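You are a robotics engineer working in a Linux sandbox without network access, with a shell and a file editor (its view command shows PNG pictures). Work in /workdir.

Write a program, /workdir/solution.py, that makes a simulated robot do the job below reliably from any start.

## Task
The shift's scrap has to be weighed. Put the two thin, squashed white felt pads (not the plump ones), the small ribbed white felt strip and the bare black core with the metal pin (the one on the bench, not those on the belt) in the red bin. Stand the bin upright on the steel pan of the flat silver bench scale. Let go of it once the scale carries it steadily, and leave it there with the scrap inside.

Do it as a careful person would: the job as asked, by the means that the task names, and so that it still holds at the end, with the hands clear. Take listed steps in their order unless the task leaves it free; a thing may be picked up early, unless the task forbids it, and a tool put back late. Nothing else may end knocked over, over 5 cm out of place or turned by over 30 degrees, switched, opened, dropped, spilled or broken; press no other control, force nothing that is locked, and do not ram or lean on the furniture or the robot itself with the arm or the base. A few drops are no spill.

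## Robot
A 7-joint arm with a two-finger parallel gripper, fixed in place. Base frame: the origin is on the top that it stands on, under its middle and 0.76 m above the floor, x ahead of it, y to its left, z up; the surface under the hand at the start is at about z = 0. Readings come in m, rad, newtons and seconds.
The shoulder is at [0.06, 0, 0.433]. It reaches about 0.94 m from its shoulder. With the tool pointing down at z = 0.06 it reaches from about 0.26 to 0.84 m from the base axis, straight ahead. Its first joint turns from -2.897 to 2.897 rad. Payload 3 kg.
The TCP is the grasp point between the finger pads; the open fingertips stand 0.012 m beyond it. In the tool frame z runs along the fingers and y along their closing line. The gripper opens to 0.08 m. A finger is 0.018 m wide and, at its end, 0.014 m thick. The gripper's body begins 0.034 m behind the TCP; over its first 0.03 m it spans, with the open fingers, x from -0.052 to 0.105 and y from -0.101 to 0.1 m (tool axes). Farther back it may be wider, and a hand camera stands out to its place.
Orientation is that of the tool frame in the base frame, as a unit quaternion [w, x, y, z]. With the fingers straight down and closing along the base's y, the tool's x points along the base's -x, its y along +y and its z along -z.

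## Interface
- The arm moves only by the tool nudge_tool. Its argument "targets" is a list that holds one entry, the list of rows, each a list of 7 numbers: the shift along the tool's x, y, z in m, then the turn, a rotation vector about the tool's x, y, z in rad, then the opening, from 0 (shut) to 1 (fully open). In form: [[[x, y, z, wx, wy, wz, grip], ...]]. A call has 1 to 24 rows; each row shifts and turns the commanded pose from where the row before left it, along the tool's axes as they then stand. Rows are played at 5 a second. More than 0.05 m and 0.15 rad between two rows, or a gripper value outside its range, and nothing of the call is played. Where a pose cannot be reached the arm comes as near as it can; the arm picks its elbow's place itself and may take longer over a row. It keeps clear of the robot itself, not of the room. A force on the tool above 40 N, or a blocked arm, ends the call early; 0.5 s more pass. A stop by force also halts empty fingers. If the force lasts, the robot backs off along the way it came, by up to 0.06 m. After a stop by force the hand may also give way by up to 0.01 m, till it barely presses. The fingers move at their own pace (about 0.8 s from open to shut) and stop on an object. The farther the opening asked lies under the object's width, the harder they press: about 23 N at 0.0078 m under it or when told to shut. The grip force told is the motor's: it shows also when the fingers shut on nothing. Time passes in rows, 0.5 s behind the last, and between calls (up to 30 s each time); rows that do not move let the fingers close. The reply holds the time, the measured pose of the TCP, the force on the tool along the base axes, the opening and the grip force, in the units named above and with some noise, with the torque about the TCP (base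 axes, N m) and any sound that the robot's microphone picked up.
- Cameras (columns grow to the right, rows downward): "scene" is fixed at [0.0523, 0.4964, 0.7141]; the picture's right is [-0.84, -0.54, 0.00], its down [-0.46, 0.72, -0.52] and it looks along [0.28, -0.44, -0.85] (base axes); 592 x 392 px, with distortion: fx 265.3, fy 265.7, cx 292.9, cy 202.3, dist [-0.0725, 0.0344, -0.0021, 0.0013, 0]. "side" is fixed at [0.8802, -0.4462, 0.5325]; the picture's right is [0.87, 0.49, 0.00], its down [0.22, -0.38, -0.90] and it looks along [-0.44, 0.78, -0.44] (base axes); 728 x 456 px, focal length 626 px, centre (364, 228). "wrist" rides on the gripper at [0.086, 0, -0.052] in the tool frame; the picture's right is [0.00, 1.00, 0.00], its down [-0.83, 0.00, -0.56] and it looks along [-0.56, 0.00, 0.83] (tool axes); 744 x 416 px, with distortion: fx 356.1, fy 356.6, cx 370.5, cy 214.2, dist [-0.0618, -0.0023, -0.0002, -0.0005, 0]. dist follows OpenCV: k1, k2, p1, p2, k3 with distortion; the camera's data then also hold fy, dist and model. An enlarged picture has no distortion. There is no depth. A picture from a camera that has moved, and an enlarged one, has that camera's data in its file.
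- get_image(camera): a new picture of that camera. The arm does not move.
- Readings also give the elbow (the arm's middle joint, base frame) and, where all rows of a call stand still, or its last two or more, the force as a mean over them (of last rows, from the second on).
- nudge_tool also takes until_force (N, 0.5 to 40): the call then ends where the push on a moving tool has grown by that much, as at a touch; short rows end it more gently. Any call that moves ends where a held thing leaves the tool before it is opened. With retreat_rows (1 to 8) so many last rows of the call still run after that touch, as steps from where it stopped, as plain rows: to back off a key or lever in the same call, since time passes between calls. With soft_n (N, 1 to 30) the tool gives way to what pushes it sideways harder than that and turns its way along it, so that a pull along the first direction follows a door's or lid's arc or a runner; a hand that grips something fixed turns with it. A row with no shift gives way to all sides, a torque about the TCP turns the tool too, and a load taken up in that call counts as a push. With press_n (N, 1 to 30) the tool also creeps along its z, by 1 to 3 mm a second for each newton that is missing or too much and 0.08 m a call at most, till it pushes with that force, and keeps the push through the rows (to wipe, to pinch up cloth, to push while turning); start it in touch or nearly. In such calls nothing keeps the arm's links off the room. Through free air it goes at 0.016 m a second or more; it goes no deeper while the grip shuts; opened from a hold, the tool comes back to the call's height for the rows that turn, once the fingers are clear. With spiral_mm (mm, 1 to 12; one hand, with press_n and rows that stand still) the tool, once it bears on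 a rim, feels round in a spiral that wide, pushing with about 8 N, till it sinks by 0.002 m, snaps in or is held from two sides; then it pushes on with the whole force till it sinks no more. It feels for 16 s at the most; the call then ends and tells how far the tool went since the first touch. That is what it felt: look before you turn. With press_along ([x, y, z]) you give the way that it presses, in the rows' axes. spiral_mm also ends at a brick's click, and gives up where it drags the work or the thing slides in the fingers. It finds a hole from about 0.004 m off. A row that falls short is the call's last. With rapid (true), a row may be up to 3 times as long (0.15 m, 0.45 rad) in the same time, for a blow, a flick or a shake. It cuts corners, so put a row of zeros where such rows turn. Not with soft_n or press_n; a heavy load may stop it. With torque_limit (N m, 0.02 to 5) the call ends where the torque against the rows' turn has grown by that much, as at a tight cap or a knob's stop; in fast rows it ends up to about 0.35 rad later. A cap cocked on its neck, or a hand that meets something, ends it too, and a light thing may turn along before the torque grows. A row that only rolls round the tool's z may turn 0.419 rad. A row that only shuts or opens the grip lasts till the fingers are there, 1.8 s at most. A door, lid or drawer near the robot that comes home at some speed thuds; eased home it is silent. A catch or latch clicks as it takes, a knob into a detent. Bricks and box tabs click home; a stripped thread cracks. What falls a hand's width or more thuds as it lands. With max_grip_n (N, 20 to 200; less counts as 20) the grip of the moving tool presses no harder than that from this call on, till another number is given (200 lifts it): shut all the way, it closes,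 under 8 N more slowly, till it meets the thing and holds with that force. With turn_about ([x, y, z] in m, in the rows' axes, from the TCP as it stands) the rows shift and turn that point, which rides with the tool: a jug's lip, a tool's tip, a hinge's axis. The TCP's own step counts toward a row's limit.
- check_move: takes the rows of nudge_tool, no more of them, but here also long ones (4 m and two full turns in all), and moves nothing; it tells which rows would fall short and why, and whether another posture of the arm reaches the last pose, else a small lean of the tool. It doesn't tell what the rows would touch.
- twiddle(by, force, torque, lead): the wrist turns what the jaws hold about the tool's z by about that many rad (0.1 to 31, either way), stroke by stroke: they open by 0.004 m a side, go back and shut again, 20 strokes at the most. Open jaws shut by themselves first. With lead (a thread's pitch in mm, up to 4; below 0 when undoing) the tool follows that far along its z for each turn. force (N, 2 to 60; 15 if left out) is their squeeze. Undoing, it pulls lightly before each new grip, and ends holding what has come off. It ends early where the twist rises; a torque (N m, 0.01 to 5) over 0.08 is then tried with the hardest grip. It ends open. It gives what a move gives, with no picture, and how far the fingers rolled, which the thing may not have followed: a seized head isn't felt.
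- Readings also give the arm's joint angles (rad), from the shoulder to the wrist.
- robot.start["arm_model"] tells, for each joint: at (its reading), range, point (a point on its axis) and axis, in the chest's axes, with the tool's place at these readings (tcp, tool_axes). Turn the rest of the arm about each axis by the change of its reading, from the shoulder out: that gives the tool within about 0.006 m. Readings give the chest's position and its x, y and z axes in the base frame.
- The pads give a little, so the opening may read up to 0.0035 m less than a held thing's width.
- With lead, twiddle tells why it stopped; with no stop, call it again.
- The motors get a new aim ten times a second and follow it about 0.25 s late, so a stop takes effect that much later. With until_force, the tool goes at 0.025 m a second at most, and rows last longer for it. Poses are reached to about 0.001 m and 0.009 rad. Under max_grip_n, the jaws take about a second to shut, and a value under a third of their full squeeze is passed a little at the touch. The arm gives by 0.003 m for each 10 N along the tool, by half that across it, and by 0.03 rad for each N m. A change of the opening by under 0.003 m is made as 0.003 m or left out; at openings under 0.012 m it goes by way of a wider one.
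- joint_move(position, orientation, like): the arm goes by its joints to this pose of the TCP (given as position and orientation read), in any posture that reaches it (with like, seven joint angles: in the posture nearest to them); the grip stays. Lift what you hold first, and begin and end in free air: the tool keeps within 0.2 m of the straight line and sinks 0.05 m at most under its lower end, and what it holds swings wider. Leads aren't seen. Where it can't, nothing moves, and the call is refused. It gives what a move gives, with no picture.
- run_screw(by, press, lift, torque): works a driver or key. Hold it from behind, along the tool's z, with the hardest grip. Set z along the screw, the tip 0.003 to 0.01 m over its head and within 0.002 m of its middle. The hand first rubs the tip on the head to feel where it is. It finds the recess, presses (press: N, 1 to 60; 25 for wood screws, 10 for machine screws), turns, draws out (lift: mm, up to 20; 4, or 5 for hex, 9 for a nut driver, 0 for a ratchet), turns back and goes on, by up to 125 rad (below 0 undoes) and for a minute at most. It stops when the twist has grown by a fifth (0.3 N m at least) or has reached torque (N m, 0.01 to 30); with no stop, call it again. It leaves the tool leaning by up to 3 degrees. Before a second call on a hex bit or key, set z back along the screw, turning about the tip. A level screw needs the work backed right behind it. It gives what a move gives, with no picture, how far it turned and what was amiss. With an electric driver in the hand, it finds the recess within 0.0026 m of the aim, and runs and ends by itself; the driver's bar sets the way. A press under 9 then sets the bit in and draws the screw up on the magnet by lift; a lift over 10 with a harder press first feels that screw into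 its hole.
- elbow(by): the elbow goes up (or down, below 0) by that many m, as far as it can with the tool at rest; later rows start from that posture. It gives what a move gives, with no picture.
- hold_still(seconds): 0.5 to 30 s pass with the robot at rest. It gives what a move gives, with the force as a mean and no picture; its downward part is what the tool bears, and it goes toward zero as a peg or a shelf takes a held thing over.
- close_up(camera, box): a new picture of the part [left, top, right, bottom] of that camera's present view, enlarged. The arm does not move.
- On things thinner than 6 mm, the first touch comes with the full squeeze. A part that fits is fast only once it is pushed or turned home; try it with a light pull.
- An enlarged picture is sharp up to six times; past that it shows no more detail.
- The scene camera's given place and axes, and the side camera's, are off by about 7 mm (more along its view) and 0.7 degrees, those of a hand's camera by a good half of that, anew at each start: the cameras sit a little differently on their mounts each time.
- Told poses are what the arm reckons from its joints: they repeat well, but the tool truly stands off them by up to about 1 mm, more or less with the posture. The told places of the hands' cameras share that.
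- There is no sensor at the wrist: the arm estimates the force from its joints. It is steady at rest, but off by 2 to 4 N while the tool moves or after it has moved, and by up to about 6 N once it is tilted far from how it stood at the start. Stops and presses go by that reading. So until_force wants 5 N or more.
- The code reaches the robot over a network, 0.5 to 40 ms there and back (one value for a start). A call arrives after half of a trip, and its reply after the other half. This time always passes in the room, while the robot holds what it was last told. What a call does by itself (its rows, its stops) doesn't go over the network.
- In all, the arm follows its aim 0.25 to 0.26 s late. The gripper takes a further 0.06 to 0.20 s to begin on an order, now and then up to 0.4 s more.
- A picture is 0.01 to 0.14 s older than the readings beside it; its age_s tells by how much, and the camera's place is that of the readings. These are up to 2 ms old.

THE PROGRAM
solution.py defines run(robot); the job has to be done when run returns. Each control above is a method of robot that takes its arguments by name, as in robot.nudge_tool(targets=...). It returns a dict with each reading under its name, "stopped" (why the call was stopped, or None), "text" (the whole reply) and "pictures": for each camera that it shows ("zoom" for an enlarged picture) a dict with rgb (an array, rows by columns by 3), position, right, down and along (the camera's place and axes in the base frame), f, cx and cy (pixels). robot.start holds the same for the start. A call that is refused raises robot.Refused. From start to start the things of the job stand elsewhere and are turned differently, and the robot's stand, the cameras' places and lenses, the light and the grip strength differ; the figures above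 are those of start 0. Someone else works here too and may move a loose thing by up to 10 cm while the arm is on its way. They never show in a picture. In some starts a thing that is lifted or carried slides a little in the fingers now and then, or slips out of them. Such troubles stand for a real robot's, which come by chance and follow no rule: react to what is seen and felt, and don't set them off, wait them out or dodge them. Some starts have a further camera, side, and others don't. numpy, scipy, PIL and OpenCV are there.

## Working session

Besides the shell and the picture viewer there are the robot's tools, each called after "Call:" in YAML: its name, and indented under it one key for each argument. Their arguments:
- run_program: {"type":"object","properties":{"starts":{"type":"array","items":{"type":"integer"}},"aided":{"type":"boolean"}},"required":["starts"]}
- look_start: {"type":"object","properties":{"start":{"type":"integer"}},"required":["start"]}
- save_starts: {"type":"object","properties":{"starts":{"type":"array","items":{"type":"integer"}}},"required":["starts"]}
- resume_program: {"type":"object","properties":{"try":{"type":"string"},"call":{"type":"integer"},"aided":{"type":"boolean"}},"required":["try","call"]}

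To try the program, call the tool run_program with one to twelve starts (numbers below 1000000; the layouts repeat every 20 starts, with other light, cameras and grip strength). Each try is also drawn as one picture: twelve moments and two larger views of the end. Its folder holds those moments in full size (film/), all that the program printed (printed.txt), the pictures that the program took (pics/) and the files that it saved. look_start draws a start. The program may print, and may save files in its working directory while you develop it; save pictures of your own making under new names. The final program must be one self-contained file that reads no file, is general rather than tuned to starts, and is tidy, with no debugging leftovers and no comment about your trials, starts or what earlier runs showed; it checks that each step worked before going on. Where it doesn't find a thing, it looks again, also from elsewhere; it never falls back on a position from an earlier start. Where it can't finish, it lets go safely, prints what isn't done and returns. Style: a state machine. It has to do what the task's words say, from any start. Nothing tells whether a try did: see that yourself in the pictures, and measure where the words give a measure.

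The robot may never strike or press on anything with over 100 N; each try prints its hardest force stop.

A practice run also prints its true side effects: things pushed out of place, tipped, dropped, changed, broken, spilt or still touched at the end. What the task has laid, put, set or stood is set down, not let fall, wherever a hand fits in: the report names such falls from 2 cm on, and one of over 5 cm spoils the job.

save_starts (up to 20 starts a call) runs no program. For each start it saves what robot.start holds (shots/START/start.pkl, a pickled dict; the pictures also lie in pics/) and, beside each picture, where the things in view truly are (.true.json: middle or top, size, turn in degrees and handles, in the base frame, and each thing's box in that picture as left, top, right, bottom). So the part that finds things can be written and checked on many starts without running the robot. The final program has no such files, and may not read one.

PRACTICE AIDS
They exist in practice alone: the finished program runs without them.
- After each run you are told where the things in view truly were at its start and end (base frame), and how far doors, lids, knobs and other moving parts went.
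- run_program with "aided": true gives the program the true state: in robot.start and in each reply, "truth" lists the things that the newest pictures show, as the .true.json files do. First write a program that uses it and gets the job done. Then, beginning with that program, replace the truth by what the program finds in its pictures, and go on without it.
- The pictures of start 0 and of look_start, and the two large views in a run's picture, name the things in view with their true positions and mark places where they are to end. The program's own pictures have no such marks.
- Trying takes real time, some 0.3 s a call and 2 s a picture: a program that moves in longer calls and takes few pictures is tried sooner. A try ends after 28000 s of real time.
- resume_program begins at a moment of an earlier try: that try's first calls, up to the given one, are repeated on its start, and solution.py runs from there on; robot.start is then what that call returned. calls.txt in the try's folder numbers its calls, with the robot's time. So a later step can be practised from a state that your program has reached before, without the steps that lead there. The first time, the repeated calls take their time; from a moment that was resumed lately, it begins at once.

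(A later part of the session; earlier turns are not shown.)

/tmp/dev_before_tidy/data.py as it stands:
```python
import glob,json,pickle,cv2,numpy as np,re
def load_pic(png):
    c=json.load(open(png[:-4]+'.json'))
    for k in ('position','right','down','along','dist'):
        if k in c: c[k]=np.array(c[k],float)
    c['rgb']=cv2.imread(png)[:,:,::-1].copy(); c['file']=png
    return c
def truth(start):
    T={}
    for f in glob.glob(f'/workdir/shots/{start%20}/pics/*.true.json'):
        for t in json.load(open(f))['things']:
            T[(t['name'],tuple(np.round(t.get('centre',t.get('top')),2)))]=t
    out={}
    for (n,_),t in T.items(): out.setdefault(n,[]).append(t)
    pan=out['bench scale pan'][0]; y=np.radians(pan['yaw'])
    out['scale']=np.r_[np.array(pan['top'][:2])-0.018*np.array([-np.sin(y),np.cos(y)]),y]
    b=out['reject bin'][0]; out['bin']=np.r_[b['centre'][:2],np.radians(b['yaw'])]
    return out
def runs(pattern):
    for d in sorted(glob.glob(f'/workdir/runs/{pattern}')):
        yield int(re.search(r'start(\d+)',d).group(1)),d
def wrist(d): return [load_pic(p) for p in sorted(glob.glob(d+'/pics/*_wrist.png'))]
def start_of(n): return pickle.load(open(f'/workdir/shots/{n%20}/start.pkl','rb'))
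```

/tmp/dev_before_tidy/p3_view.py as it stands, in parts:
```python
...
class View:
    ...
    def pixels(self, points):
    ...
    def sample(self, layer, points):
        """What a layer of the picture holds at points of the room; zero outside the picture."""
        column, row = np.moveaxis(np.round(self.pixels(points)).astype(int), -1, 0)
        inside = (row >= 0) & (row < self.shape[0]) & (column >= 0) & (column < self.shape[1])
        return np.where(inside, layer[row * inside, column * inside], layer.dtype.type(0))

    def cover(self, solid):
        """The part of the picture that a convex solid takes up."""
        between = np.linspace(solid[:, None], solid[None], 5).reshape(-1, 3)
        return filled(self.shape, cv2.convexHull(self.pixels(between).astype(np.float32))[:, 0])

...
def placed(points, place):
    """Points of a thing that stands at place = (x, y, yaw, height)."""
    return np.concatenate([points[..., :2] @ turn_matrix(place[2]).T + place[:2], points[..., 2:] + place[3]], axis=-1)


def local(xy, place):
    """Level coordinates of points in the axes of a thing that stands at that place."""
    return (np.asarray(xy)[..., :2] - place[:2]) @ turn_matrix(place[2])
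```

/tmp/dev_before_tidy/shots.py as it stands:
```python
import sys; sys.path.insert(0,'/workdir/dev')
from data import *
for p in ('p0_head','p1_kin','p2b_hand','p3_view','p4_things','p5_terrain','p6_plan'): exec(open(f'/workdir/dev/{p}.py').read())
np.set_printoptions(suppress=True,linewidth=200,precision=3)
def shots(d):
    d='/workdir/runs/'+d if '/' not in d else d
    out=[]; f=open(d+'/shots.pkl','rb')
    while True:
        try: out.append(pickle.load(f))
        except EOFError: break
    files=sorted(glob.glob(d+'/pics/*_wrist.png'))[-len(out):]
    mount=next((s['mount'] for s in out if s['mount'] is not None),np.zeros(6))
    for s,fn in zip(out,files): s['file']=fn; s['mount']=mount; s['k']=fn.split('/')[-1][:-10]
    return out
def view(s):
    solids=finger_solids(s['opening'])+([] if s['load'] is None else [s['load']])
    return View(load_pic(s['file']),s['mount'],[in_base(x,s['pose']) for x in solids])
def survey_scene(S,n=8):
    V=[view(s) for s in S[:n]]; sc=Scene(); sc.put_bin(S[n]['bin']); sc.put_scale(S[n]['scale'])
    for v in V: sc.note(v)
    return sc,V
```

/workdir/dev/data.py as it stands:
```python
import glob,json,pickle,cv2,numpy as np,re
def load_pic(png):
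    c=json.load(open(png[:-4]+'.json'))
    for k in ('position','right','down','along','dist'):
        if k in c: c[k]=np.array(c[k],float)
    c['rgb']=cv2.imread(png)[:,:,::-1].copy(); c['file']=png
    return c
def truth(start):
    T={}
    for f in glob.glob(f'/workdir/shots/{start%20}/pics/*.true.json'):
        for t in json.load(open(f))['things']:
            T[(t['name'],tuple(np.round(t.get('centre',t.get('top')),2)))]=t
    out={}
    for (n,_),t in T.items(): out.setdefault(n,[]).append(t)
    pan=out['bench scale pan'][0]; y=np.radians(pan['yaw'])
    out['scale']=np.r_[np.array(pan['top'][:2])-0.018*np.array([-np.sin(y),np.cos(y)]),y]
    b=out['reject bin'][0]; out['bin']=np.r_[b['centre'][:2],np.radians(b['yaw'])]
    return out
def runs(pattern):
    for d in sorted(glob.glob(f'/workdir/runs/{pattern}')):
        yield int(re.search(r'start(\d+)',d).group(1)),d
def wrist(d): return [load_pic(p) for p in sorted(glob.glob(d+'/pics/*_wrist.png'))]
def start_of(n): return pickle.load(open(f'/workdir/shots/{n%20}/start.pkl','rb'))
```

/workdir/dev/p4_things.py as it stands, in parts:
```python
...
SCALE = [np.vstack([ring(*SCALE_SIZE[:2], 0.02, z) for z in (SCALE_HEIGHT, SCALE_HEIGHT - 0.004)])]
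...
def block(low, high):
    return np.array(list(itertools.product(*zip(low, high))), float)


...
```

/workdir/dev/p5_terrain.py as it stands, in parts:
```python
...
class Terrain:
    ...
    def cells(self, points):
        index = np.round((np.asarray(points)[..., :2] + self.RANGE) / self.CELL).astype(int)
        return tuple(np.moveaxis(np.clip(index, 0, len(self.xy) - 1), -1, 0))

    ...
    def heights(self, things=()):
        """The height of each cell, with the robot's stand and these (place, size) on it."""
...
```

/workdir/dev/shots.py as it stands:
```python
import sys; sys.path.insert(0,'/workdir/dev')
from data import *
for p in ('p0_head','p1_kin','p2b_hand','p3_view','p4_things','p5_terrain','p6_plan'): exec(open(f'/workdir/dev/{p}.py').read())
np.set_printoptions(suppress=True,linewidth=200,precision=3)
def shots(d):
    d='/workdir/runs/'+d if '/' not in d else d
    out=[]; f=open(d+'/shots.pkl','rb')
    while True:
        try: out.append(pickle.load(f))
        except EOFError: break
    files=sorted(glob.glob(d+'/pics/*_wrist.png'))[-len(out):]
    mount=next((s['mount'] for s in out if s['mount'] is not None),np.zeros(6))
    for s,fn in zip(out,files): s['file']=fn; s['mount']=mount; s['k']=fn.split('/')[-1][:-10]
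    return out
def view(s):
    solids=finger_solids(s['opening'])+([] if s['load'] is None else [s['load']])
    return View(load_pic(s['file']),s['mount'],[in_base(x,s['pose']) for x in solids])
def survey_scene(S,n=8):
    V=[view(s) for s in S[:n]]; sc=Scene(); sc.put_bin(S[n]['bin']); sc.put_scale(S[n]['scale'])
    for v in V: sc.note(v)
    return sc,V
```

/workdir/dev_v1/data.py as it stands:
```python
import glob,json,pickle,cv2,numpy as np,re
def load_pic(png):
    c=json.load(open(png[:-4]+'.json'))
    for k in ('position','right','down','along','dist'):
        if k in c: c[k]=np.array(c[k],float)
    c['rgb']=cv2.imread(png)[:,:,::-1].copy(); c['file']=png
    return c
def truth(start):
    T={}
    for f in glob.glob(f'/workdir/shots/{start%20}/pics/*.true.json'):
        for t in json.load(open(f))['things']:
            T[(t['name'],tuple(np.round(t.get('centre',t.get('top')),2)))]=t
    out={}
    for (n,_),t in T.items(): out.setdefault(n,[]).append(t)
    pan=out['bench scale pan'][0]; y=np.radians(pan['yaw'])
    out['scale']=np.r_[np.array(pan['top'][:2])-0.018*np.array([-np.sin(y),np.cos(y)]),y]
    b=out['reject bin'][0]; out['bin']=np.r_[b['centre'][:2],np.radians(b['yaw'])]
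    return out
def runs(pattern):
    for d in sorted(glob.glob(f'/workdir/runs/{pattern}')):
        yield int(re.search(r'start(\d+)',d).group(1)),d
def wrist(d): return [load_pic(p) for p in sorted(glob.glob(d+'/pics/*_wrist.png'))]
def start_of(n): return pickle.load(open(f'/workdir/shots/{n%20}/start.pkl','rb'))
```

View /tmp/m.png

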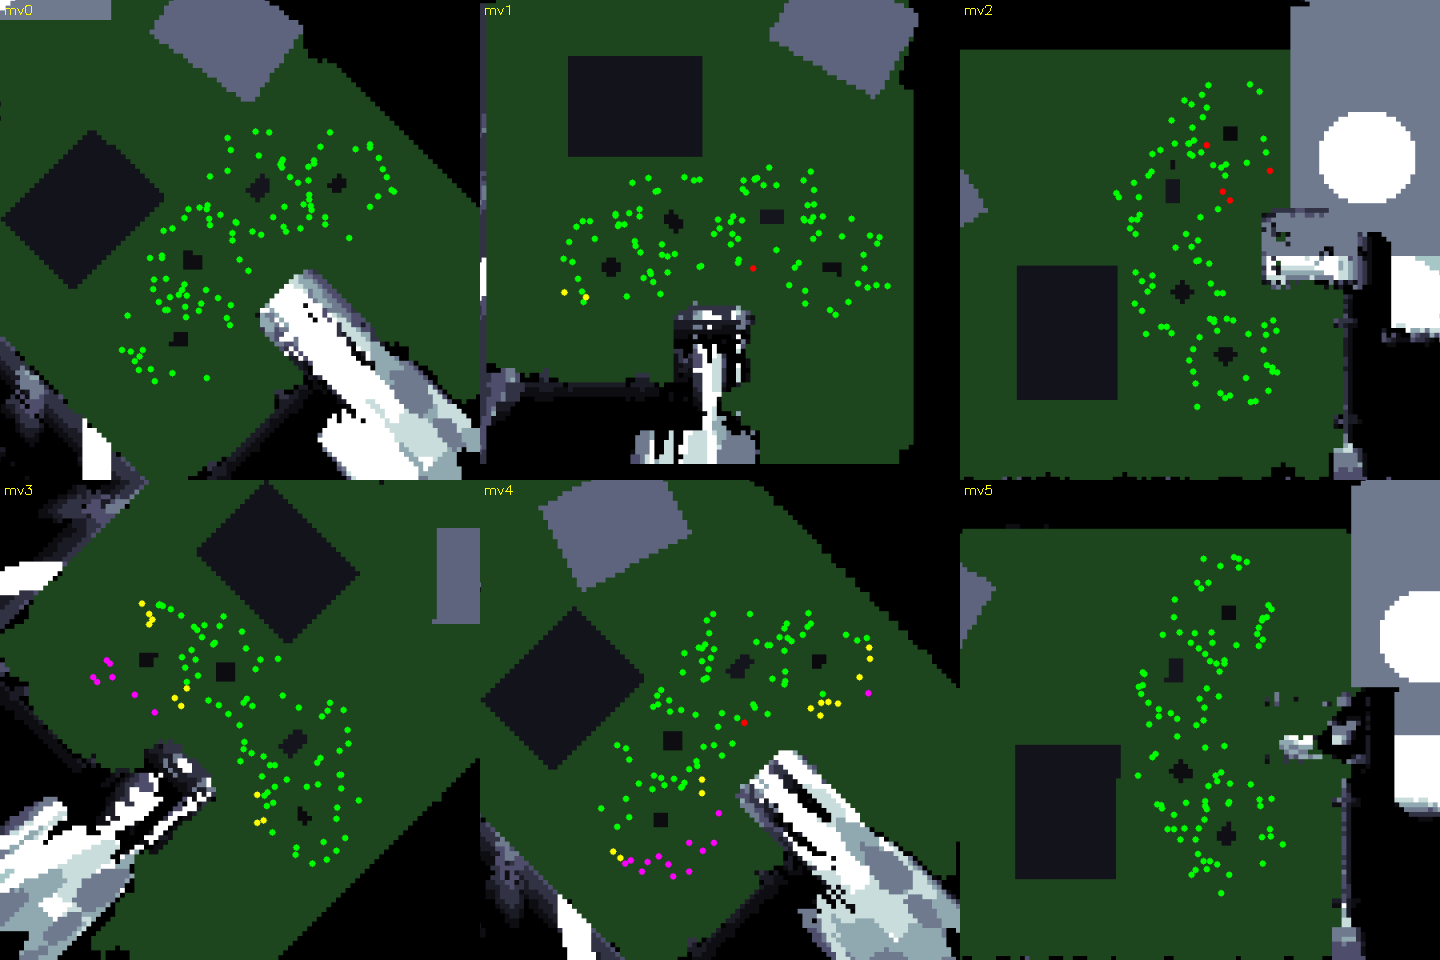

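```bash
cd /workdir && cat > /tmp/t.py <<'EOF'
import sys; sys.path.insert(0,'/workdir/dev')
from shots import *
S=shots('037_start166'); tiles=[]
pt=np.array([0.2,-0.16,0.05])
for s in S[:16]:
    v=view(s)
    if v.sample(v.shown,pt):
        x,y=v.pixels(pt).astype(int); rgb=load_pic(s['file'])['rgb'][:,:,::-1].copy(); o=rgb.copy(); o[v.green]=(0,255,0)
        crop=lambda a: np.pad(a,((100,100),(100,100),(0,0)))[y:y+200,x:x+200]
        tiles.append(np.vstack([crop(rgb),crop(o)])); print(s['k'],v.position.round(2),v.colour[y,x].round(),v.blueness[y,x])
if tiles: cv2.imwrite('/tmp/m.png',np.hstack(tiles[:7]))
sc,V=survey_scene(S); T=sc.terrain; c=T.cells(pt); print(T.carved[c],T.seen[c],T.behind_bin[c],T.heights()[c])
for s in S[:8]: print(s['pose'].round(2))
EOF
python /tmp/t.py
```

```text
011 [ 0.25 -0.2   0.51] [114. 142. 159.] 1.1205387
014 [ 0.11 -0.27  0.52] [119. 136. 146.] 1.0706923
056 [ 0.37 -0.55  0.14] [126. 118.  97.] 0.82531214
0.012 True False 0.012
[-0.14 -0.34  0.44 -2.1  -0.14 -0.  ]
[-0.1  -0.37  0.44 -1.97 -0.14  0.  ]
[ 0.14 -0.39  0.44 -1.38 -0.14  0.  ]
[ 0.34 -0.29  0.44 -0.8  -0.14  0.  ]
[ 0.3  -0.24  0.44 -0.8   0.39 -0.  ]
[ 0.12 -0.33  0.44 -1.37  0.39 -0.  ]
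[-0.07 -0.31  0.44 -1.97  0.38 -0.  ]
[-0.11 -0.29  0.44 -2.1   0.38 -0.  ]
```

View /tmp/m.png

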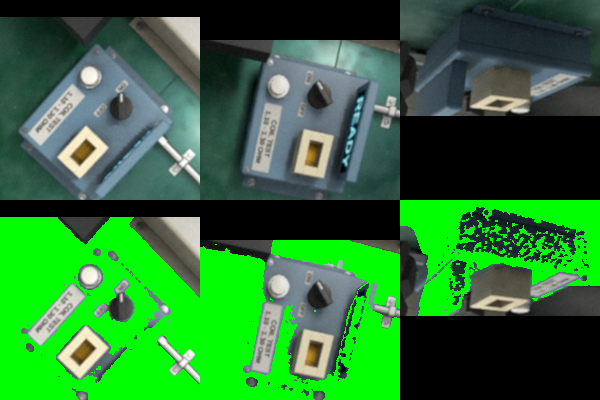

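```bash
cd /workdir && cat > dev/cast_stats.py <<'EOF'
import sys,os; sys.path.insert(0,'/workdir/dev')
from shots import *
rows=[]
for n,d in runs('0[0-3]*'):
    if not os.path.exists(d+'/shots.pkl') or any(r[0]==n for r in rows): continue
    try: S=shots(d)[:8]
    except Exception as e: continue
    if len(S)<8: continue
    T=truth(n); sc=np.r_[T['scale'],0]
    tester=placed(np.array([-0.465,-0.175,0.0]),sc) if 'tester power switch' not in T else None
    sw=placed(np.array([-0.453,-0.127,0.05]),sc)
    fing=[];steel=[];bench=[];blue=[]
    for s in S:
        v=view(s); hid=~v.shown
        m=hid&v.pale|(hid&(np.abs(v.redness-1.04)<0.25)&(v.bright>70)&(np.abs(v.blueness-1)<0.25))
        fing.append(np.c_[v.redness[m],v.blueness[m]])
        m=v.cover(placed(SCALE[0]*[.8,.6,1],sc))&v.shown&(v.bright<240); steel.append(np.c_[v.redness[m],v.blueness[m]])
        m=v.cover(placed(block([-0.33,-0.35,0],[-0.12,0.1,0]),sc))&v.shown&(v.redness<0.85); bench.append(np.c_[v.redness[m],v.blueness[m]])
        m=v.cover(placed(block([-0.53,-0.21,0.045],[-0.43,-0.1,0.045]),sc))&v.shown&(v.redness<0.85); blue.append(np.c_[v.redness[m],v.blueness[m]])
    f,st,b,t=[np.vstack(x) for x in (fing,steel,bench,blue)]
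    if not len(t) or not len(st): continue
    rows.append((n,*np.median(f,0),*np.median(st,0),*np.median(b,0),*np.percentile(b[:,1],[99,99.9]),*np.percentile(t[:,1],[10,25,50])))
R=np.array(rows); R=R[np.argsort(R[:,4])]; np.save('/tmp/cast.npy',R)
print('n fingR fingB steelR steelB benchR benchB b99 b99.9 t10 t25 t50')
for r in R[np.r_[0:5,len(R)//2,len(R)-4:len(R)]]: print(int(r[0]),r[1:].round(2))
for name,k in (('none',None),('finger',2),('steel',4),('bench',6)):
    g=R[:,k:k+1]/np.median(R[:,k]) if k else 1; X=R[:,7:]/g; print(name,len(R),np.median(R[:,k or 2]).round(3),'b99 max',X[:,0].max().round(3),'b99.9 max',X[:,1].max().round(3),'t10 min',X[:,2].min().round(3),'t25 min',X[:,3].min().round(3),'t50',X[:,4].min().round(3),X[:,4].max().round(3))
EOF
python - <<'EOF'
import sys; sys.path.insert(0,'/workdir/dev')
from shots import *
T=truth(6); sc=np.r_[T['scale'],0]
print(local(np.array([0.223,-0.147]),sc),local(np.array([0.169,-0.147]),sc),local(np.array([0.283,-0.409]),sc),local(np.array([0.02,-0.33]),sc))
EOF
python dev/cast_stats.py
```

```text
[-0.453 -0.127] [-0.453 -0.181] [-0.191 -0.067] [-0.27 -0.33]
n fingR fingB steelR steelB benchR benchB b99 b99.9 t10 t25 t50
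44 [0.97 0.97 0.99 0.95 0.62 0.88 0.95 1.09 0.9  1.08 1.1 ]
102 [0.96 0.97 0.98 0.95 0.62 0.89 0.99 1.12 0.81 0.96 1.08]
179 [0.95 0.97 0.97 0.95 0.64 0.9  0.96 1.09 0.89 1.07 1.08]
46 [0.99 0.97 1.   0.96 0.6  0.87 0.94 1.11 0.8  0.86 0.94]
100 [1.   0.97 1.03 0.96 0.66 0.9  0.95 1.11 0.84 0.94 1.1 ]
67 [0.97 1.01 1.   0.99 0.58 0.9  0.98 1.17 0.89 0.91 1.13]
47 [0.92 1.05 0.96 1.03 0.55 0.94 1.04 1.23 0.94 0.96 1.18]
69 [0.94 1.06 0.96 1.03 0.62 0.98 1.04 1.2  1.01 1.17 1.19]
75 [0.92 1.06 0.94 1.05 0.61 0.99 1.05 1.23 0.93 1.14 1.17]
103 [0.88 1.09 0.9  1.06 0.57 1.   1.09 1.27 0.92 1.09 1.18]
none 45 1.008 b99 max 1.096 b99.9 max 1.272 t10 min 0.802 t25 min 0.857 t50 0.937 1.186
finger 45 1.008 b99 max 1.08 b99.9 max 1.204 t10 min 0.827 t25 min 0.86 t50 0.97 1.147
steel 45 0.988 b99 max 1.087 b99.9 max 1.212 t10 min 0.825 t25 min 0.858 t50 0.967 1.149
bench 45 0.927 b99 max 1.086 b99.9 max 1.223 t10 min 0.822 t25 min 0.855 t50 0.993 1.174
```

```bash
cd /workdir; ls; cat build.sh; wc -l dev/p*.py
```

```text
build.sh
dev
dev_v1
lg.sh
odd.sh
pics
runs
sheet.py
shots
solution.py
start0
truth_list.py
viz
cd /workdir; P="dev/p0_head.py dev/p1_kin.py dev/p2_arm.py dev/p2b_hand.py dev/p3_view.py dev/p4_things.py dev/p5_terrain.py dev/p6_plan.py dev/p7_job.py"
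[ "$1" = final ] || P="$P dev/p8_debug.py"
cat $P > solution.py; python -c "import solution"; wc -l solution.py
   17 dev/p0_head.py
  129 dev/p1_kin.py
  114 dev/p2_arm.py
   41 dev/p2b_hand.py
  147 dev/p3_view.py
  353 dev/p4_things.py
  137 dev/p5_terrain.py
  255 dev/p6_plan.py
  602 dev/p7_job.py
   70 dev/p8_debug.py
   40 dev/p9_fault.py
   10 dev/pics_at.py
   17 dev/pics_of.py
   26 dev/plan_test.py
 1958 total
```

```bash
cd /workdir; cat dev/p0_head.py dev/p1_kin.py dev/p2_arm.py dev/p2b_hand.py
```

```text
"""Put the shift's scrap in the red bin, then stand the bin on the bench scale.

The job is a state machine (class Job).  Everything is found in pictures of the
wrist camera; the fixed cameras only tell in which direction to begin looking.
A pose is (x, y, z, yaw, pitch, roll): with all angles zero the fingers point
straight down, and a positive pitch raises the wrist camera.
"""
import functools
import itertools
from dataclasses import dataclass, replace
from enum import Enum, auto

import cv2
import numpy as np
from scipy.optimize import least_squares
from scipy.spatial.transform import Rotation


# ---------------------------------------------------------------- geometry

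FINGERS_DOWN = np.diag([-1.0, 1.0, -1.0])
FULL_OPENING = 0.08


def wrap(angle, period=2 * np.pi):
    return (angle + period / 2) % period - period / 2


def heading(angle):
    return np.stack([np.cos(angle), np.sin(angle)], axis=-1)


def turn_matrix(angle):
    return np.array([[np.cos(angle), -np.sin(angle)], [np.sin(angle), np.cos(angle)]])


def tool_axes(poses):
    """The tool's rotation matrix for one pose or for each of many."""
    angles = np.asarray(poses, float)[..., 3:] * [-1, 1, 1]
    return FINGERS_DOWN @ Rotation.from_euler("ZYX", angles).as_matrix()


def pose_from(position, axes):
    angles = Rotation.from_matrix(FINGERS_DOWN @ axes).as_euler("ZYX")
    return np.r_[position, angles * [-1, 1, 1]]


def shifted(pose, offset):
    return np.asarray(pose, float) + np.r_[offset, 0, 0, 0]


def raised(pose, height):
    """The same pose with the tool at that height."""
    return shifted(pose, [0, 0, height - pose[2]])


def rotation_about(axis, angles):
    return Rotation.from_rotvec(np.outer(angles, axis)).as_matrix()


class Kinematics:
    """The arm's joints, as the robot describes them at the start."""

    EASY_POSTURE = np.array([0.0, 0.4, 0.0, 1.9, 0.0, 0.84, 0.0])
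    STRAIGHT_ELBOW = 0.58
    LIMIT_MARGIN = 0.06

    def __init__(self, start):
        model = start["arm_model"]
        chest, axes = np.array(start["chest position"]), np.array(start["chest axes"])
        self.zero = np.array(model["at"])
        self.points = chest + np.array(model["point"]) @ axes
        self.axes = np.array(model["axis"]) @ axes
        self.axes /= np.linalg.norm(self.axes, axis=1, keepdims=True)
        self.tcp = chest + np.array(model["tcp"]) @ axes
        self.tool = (np.array(model["tool_axes"]) @ axes).T
        limits = np.array(model["range"])
        self.low, self.high = limits[:, 0] + self.LIMIT_MARGIN, limits[:, 1] - self.LIMIT_MARGIN
        self.low[3] = self.STRAIGHT_ELBOW
        self.shoulder = self.points[1]

    def polar(self, xy):
        """Bearing and distance of points from the first joint's axis."""
        offset = np.asarray(xy)[..., :2] - self.shoulder[:2]
        return np.arctan2(offset[..., 1], offset[..., 0]), np.linalg.norm(offset, axis=-1)

    def at(self, bearing, distance):
        return self.shoulder[:2] + np.asarray(distance)[..., None] * heading(bearing)

    def twist(self, poses):
        """About where the last joint stands at these poses, within its range."""
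        middle = (self.low[6] + self.high[6]) / 2
        return middle + wrap(self.polar(poses)[0] - poses[..., 3] - middle)

    def forward(self, joints):
        """Joint points, joint axes, TCP and tool axes for each row of joint angles."""
        turn, shift = np.tile(np.eye(3), (len(joints), 1, 1)), np.zeros((len(joints), 3))
        points, axes = [], []
        for point, axis, angles in zip(self.points, self.axes, (joints - self.zero).T):
            points.append(turn @ point + shift)
            axes.append(turn @ axis)
            turn = turn @ rotation_about(axis, angles)
            shift = points[-1] - turn @ point
        return np.stack(points, 1), np.stack(axes, 1), turn @ self.tcp + shift, turn @ self.tool

    def inverse(self, poses):
        """Joint angles with the elbow up for each pose, and whether they reach it."""
        poses = np.atleast_2d(poses)
        goal_axes = tool_axes(poses)
        easy = np.tile(self.EASY_POSTURE, (len(poses), 1))
        easy[:, 0], easy[:, 6] = self.polar(poses)[0], self.twist(poses)
        joints = np.clip(easy, self.low, self.high)
        for pull in [1e-3] * 12 + [1e-4] * 6 + [0.0] * 14:
            points, axes, tcp, tool = self.forward(joints)
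            off_angle = Rotation.from_matrix(goal_axes @ tool.transpose(0, 2, 1)).as_rotvec()
            error = np.concatenate([poses[:, :3] - tcp, 0.2 * off_angle], axis=1)
            columns = np.concatenate([np.cross(axes, tcp[:, None] - points), 0.2 * axes], axis=2)
            spring = pull * np.array([0, 0, 1, 0, 0.3, 0, 0])
            slope = (columns @ error[..., None])[..., 0] + spring * (easy - joints)
            pinned = ((joints <= self.low) & (slope < 0)) | ((joints >= self.high) & (slope > 0))
            stiffness = (spring + pull + 2e-5 + 1e3 * pinned)[..., None] * np.eye(7)
            step = np.linalg.solve(columns @ columns.transpose(0, 2, 1) + stiffness, slope[..., None])[..., 0]
            step /= np.maximum(1, np.abs(step).max(axis=1, keepdims=True) / 0.4)
            joints = np.clip(joints + step, self.low, self.high)
        return joints, np.linalg.norm(error, axis=1) < 6e-4

    def strain(self, joints):
        """How awkward postures are: near the joints' limits, or with the elbow swung out."""
        room = np.minimum(joints - self.low, self.high - joints)
        return (np.maximum(0, 1 - room / 0.35) ** 2).sum(axis=1) + 0.5 * joints[:, 2] ** 2 + 0.1 * joints[:, 4] ** 2

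    def arc(self, start, end, count=16):
        """Poses from one to the other, swung round the base with the wrist kept within its range."""
        ends = np.array([start, end], float)
        bearing, distance = self.polar(ends)
        values = np.column_stack([bearing, distance, ends[:, 2], self.twist(ends), ends[:, 4:]])
        way = np.linspace(values[0], values[1], count)
        return np.column_stack([self.at(way[:, 0], way[:, 1]), way[:, 2], way[:, 0] - way[:, 3], way[:, 4:]])


def line(start, end, count=8):
    """Poses on the straight way from one to the other."""
    step = np.subtract(end, start)
    step[3:] = wrap(step[3:])
    return np.linspace(start, start + step, count)


# ---------------------------------------------------------------- moving

class Arm:
    """Plays ways of poses as rows, and keeps the last readings."""

    MAX_ROWS = 24

    def __init__(self, robot):
        self.robot = robot
        self.readings = robot.start
        self.grip = robot.start["opening"]
        self.pose = self.measured

    @property
    def measured(self):
        w, x, y, z = self.readings["orientation"]
        return pose_from(self.readings["position"], Rotation.from_quat([x, y, z, w]).as_matrix())

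    @property
    def joints(self):
        return np.array(self.readings["joint angles"])

    @property
    def opening(self):
        return self.readings["opening"]

    @property
    def squeeze(self):
        return self.readings["grasp_force"]

    @property
    def contorted(self):
        """Whether the upper arm has rolled so far that the arm may get in its own way."""
        return abs(self.joints[2]) > 1.3

    def rows(self, poses):
        axes = tool_axes(poses)
        back = axes[:-1].transpose(0, 2, 1)
        shifts = (back @ np.diff(poses[:, :3], axis=0)[..., None])[..., 0]
        turns = Rotation.from_matrix(back @ axes[1:]).as_rotvec()
        grips = np.full(len(shifts), np.clip(self.grip / FULL_OPENING, 0, 1))
        return np.column_stack([shifts, turns, grips]).tolist()

    def settle(self, reply, aim):
        """Takes in a move's reply; tells whether the tool arrived."""
        self.readings = reply
        miss = self.measured[:3] - aim[:3]
        askew = Rotation.from_matrix(tool_axes(aim).T @ tool_axes(self.measured)).magnitude()
        arrived = not reply["stopped"] and np.linalg.norm(miss) < 0.008 and askew < 0.03
        # Rows are steps from the commanded pose, so a miss beyond the arm's usual one would stay in all later moves.
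        self.pose = shifted(aim, miss * (np.abs(miss) > 0.0015)) if arrived else self.measured
        return arrived

    def follow(self, way, pace=0.04, **options):
        """Moves along the way, at most `pace` m a row, easing in and out."""
        way = np.vstack([self.pose, way])
        way[:, 3:] = np.unwrap(way[:, 3:], axis=0)
        steps = np.diff(way, axis=0)
        lengths = np.maximum(np.linalg.norm(steps[:, :3], axis=1) / pace, np.linalg.norm(steps[:, 3:], axis=1) / 0.12)
        progress = np.r_[0, np.cumsum(lengths + 1e-9)]
        calls = int(np.ceil(progress[-1] / (self.MAX_ROWS - 3)))
        for begin, end in itertools.pairwise(np.linspace(0, progress[-1], calls + 1)):
            count = int(np.ceil(end - begin)) + (2 if end - begin > 1.5 else 0)
            speeds = np.minimum(3, np.minimum(np.arange(1, count + 1), np.arange(count, 0, -1)))
            marks = begin + (end - begin) * np.cumsum(speeds) / speeds.sum()
            poses = np.column_stack([np.interp(marks, progress, column) for column in way.T])
            rows = self.rows(np.vstack([self.pose, poses]))
            if not self.settle(self.robot.nudge_tool(targets=[rows], **options), poses[-1]):
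                return False
        return True

    def swing(self, pose, joints):
        """Goes by the joints to the pose, in the given posture."""
        x, y, z, w = Rotation.from_matrix(tool_axes(pose)).as_quat().tolist()
        try:
            reply = self.robot.joint_move(position=pose[:3].tolist(), orientation=[w, x, y, z], like=joints.tolist())
        except self.robot.Refused:
            return False
        return self.settle(reply, pose)

    def can_follow(self, way):
        """Asks the robot whether it reaches each of these poses in turn."""
        reply = self.robot.check_move(targets=[self.rows(np.vstack([self.pose, way]))])
        return "would fall short" not in reply

        self.grip = opening
        self.settle(self.robot.nudge_tool(targets=[self.rows(np.array([self.pose, self.pose]))]), self.pose)

    def pinch(self, opening):
        """Closes to that opening and lets the jaws come to rest; tells whether they bear on something."""
        self.set_grip(max(opening, 0.0))
        openings = [np.inf]
        for _ in range(6):
            self.wait(0.5)
            openings.append(self.opening)
            if abs(openings[-1] - openings[-2]) < 0.00015:
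                break
        return self.squeeze > 1.4 and self.opening > 0.003

    def close_on(self, width):
        """Closes only so far that the fingers bear on a thing that wide; felt pops out under a hard squeeze."""
        return any(self.pinch(width - under) for under in (0.005, 0.0085, 0.012))

    def raise_elbow(self):
        """Brings the elbow back up where it has swung out sideways."""
        sideways = heading(np.arctan2(self.pose[1], self.pose[0]) + np.pi / 2)
        if abs(sideways @ self.readings["elbow"][:2]) > 0.17 and not self.contorted:
            self.settle(self.robot.elbow(by=0.2), self.pose)

    def wait(self, seconds):
        self.readings = self.robot.hold_still(seconds=seconds)


# ---------------------------------------------------------------- the hand

def wire_frame(levels, spacing=0.008):
    """Points on the edges of a solid given by its cross-sections (x0, x1, y0, y1, z)."""
    rims = [np.array([[x0, y0, z], [x1, y0, z], [x1, y1, z], [x0, y1, z]]) for x0, x1, y0, y1, z in levels]
    edges = [(rim[k - 1], rim[k]) for rim in rims for k in range(4)]
    edges += [pair for lower, upper in itertools.pairwise(rims) for pair in zip(lower, upper)]
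    return np.vstack([np.linspace(a, b, int(np.linalg.norm(a - b) / spacing) + 2)[:-1] for a, b in edges])


FINGER = wire_frame([(-0.009, 0.009, 0.0, 0.014, 0.012), (-0.009, 0.009, 0.0, 0.014, -0.006),
                     (-0.0105, 0.0105, 0.012, 0.026, -0.034)], spacing=0.015)


def finger_solids(opening):
    """The two fingers in the tool's axes, at one opening or at each of many."""
    finger = FINGER + np.asarray(opening)[..., None, None] * [0, 0.5, 0]
    return [finger, finger * [1, -1, 1]]


CAMERA_PLACE = np.array([0.086, 0.0, -0.052])
CAMERA_TURN = Rotation.from_euler("y", -0.597).as_matrix()
HAND_BODY = np.vstack([
    wire_frame([(-0.016, 0.016, -0.097, 0.097, -0.034), (-0.02, 0.02, -0.101, 0.101, -0.041),
                (-0.028, 0.028, -0.098, 0.098, -0.085), (-0.031, 0.031, -0.095, 0.101, -0.105)]),
    wire_frame([(-0.052, -0.03, -0.016, 0.016, -0.046), (-0.052, -0.03, -0.016, 0.016, -0.087)]),
    wire_frame([(-0.013, 0.013, -0.013, 0.013, 0.0), (-0.013, 0.013, -0.013, 0.013, -0.026)]) @ CAMERA_TURN.T
    + CAMERA_PLACE,
    np.linspace([0.08, 0.0, -0.06], [0.03, 0.0, -0.085], 8),
    wire_frame([(-0.04, 0.04, -0.09, 0.09, -0.11), (-0.04, 0.04, -0.09, 0.09, -0.145)], spacing=0.02)])


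def in_base(points, poses):
    """Points of the tool's frame in the base frame, at one pose or at each of many."""
    return points @ np.swapaxes(tool_axes(poses), -1, -2) + np.asarray(poses)[..., None, :3]


def in_tool(points, poses):
    return (points - poses[..., None, :3]) @ tool_axes(poses)
```

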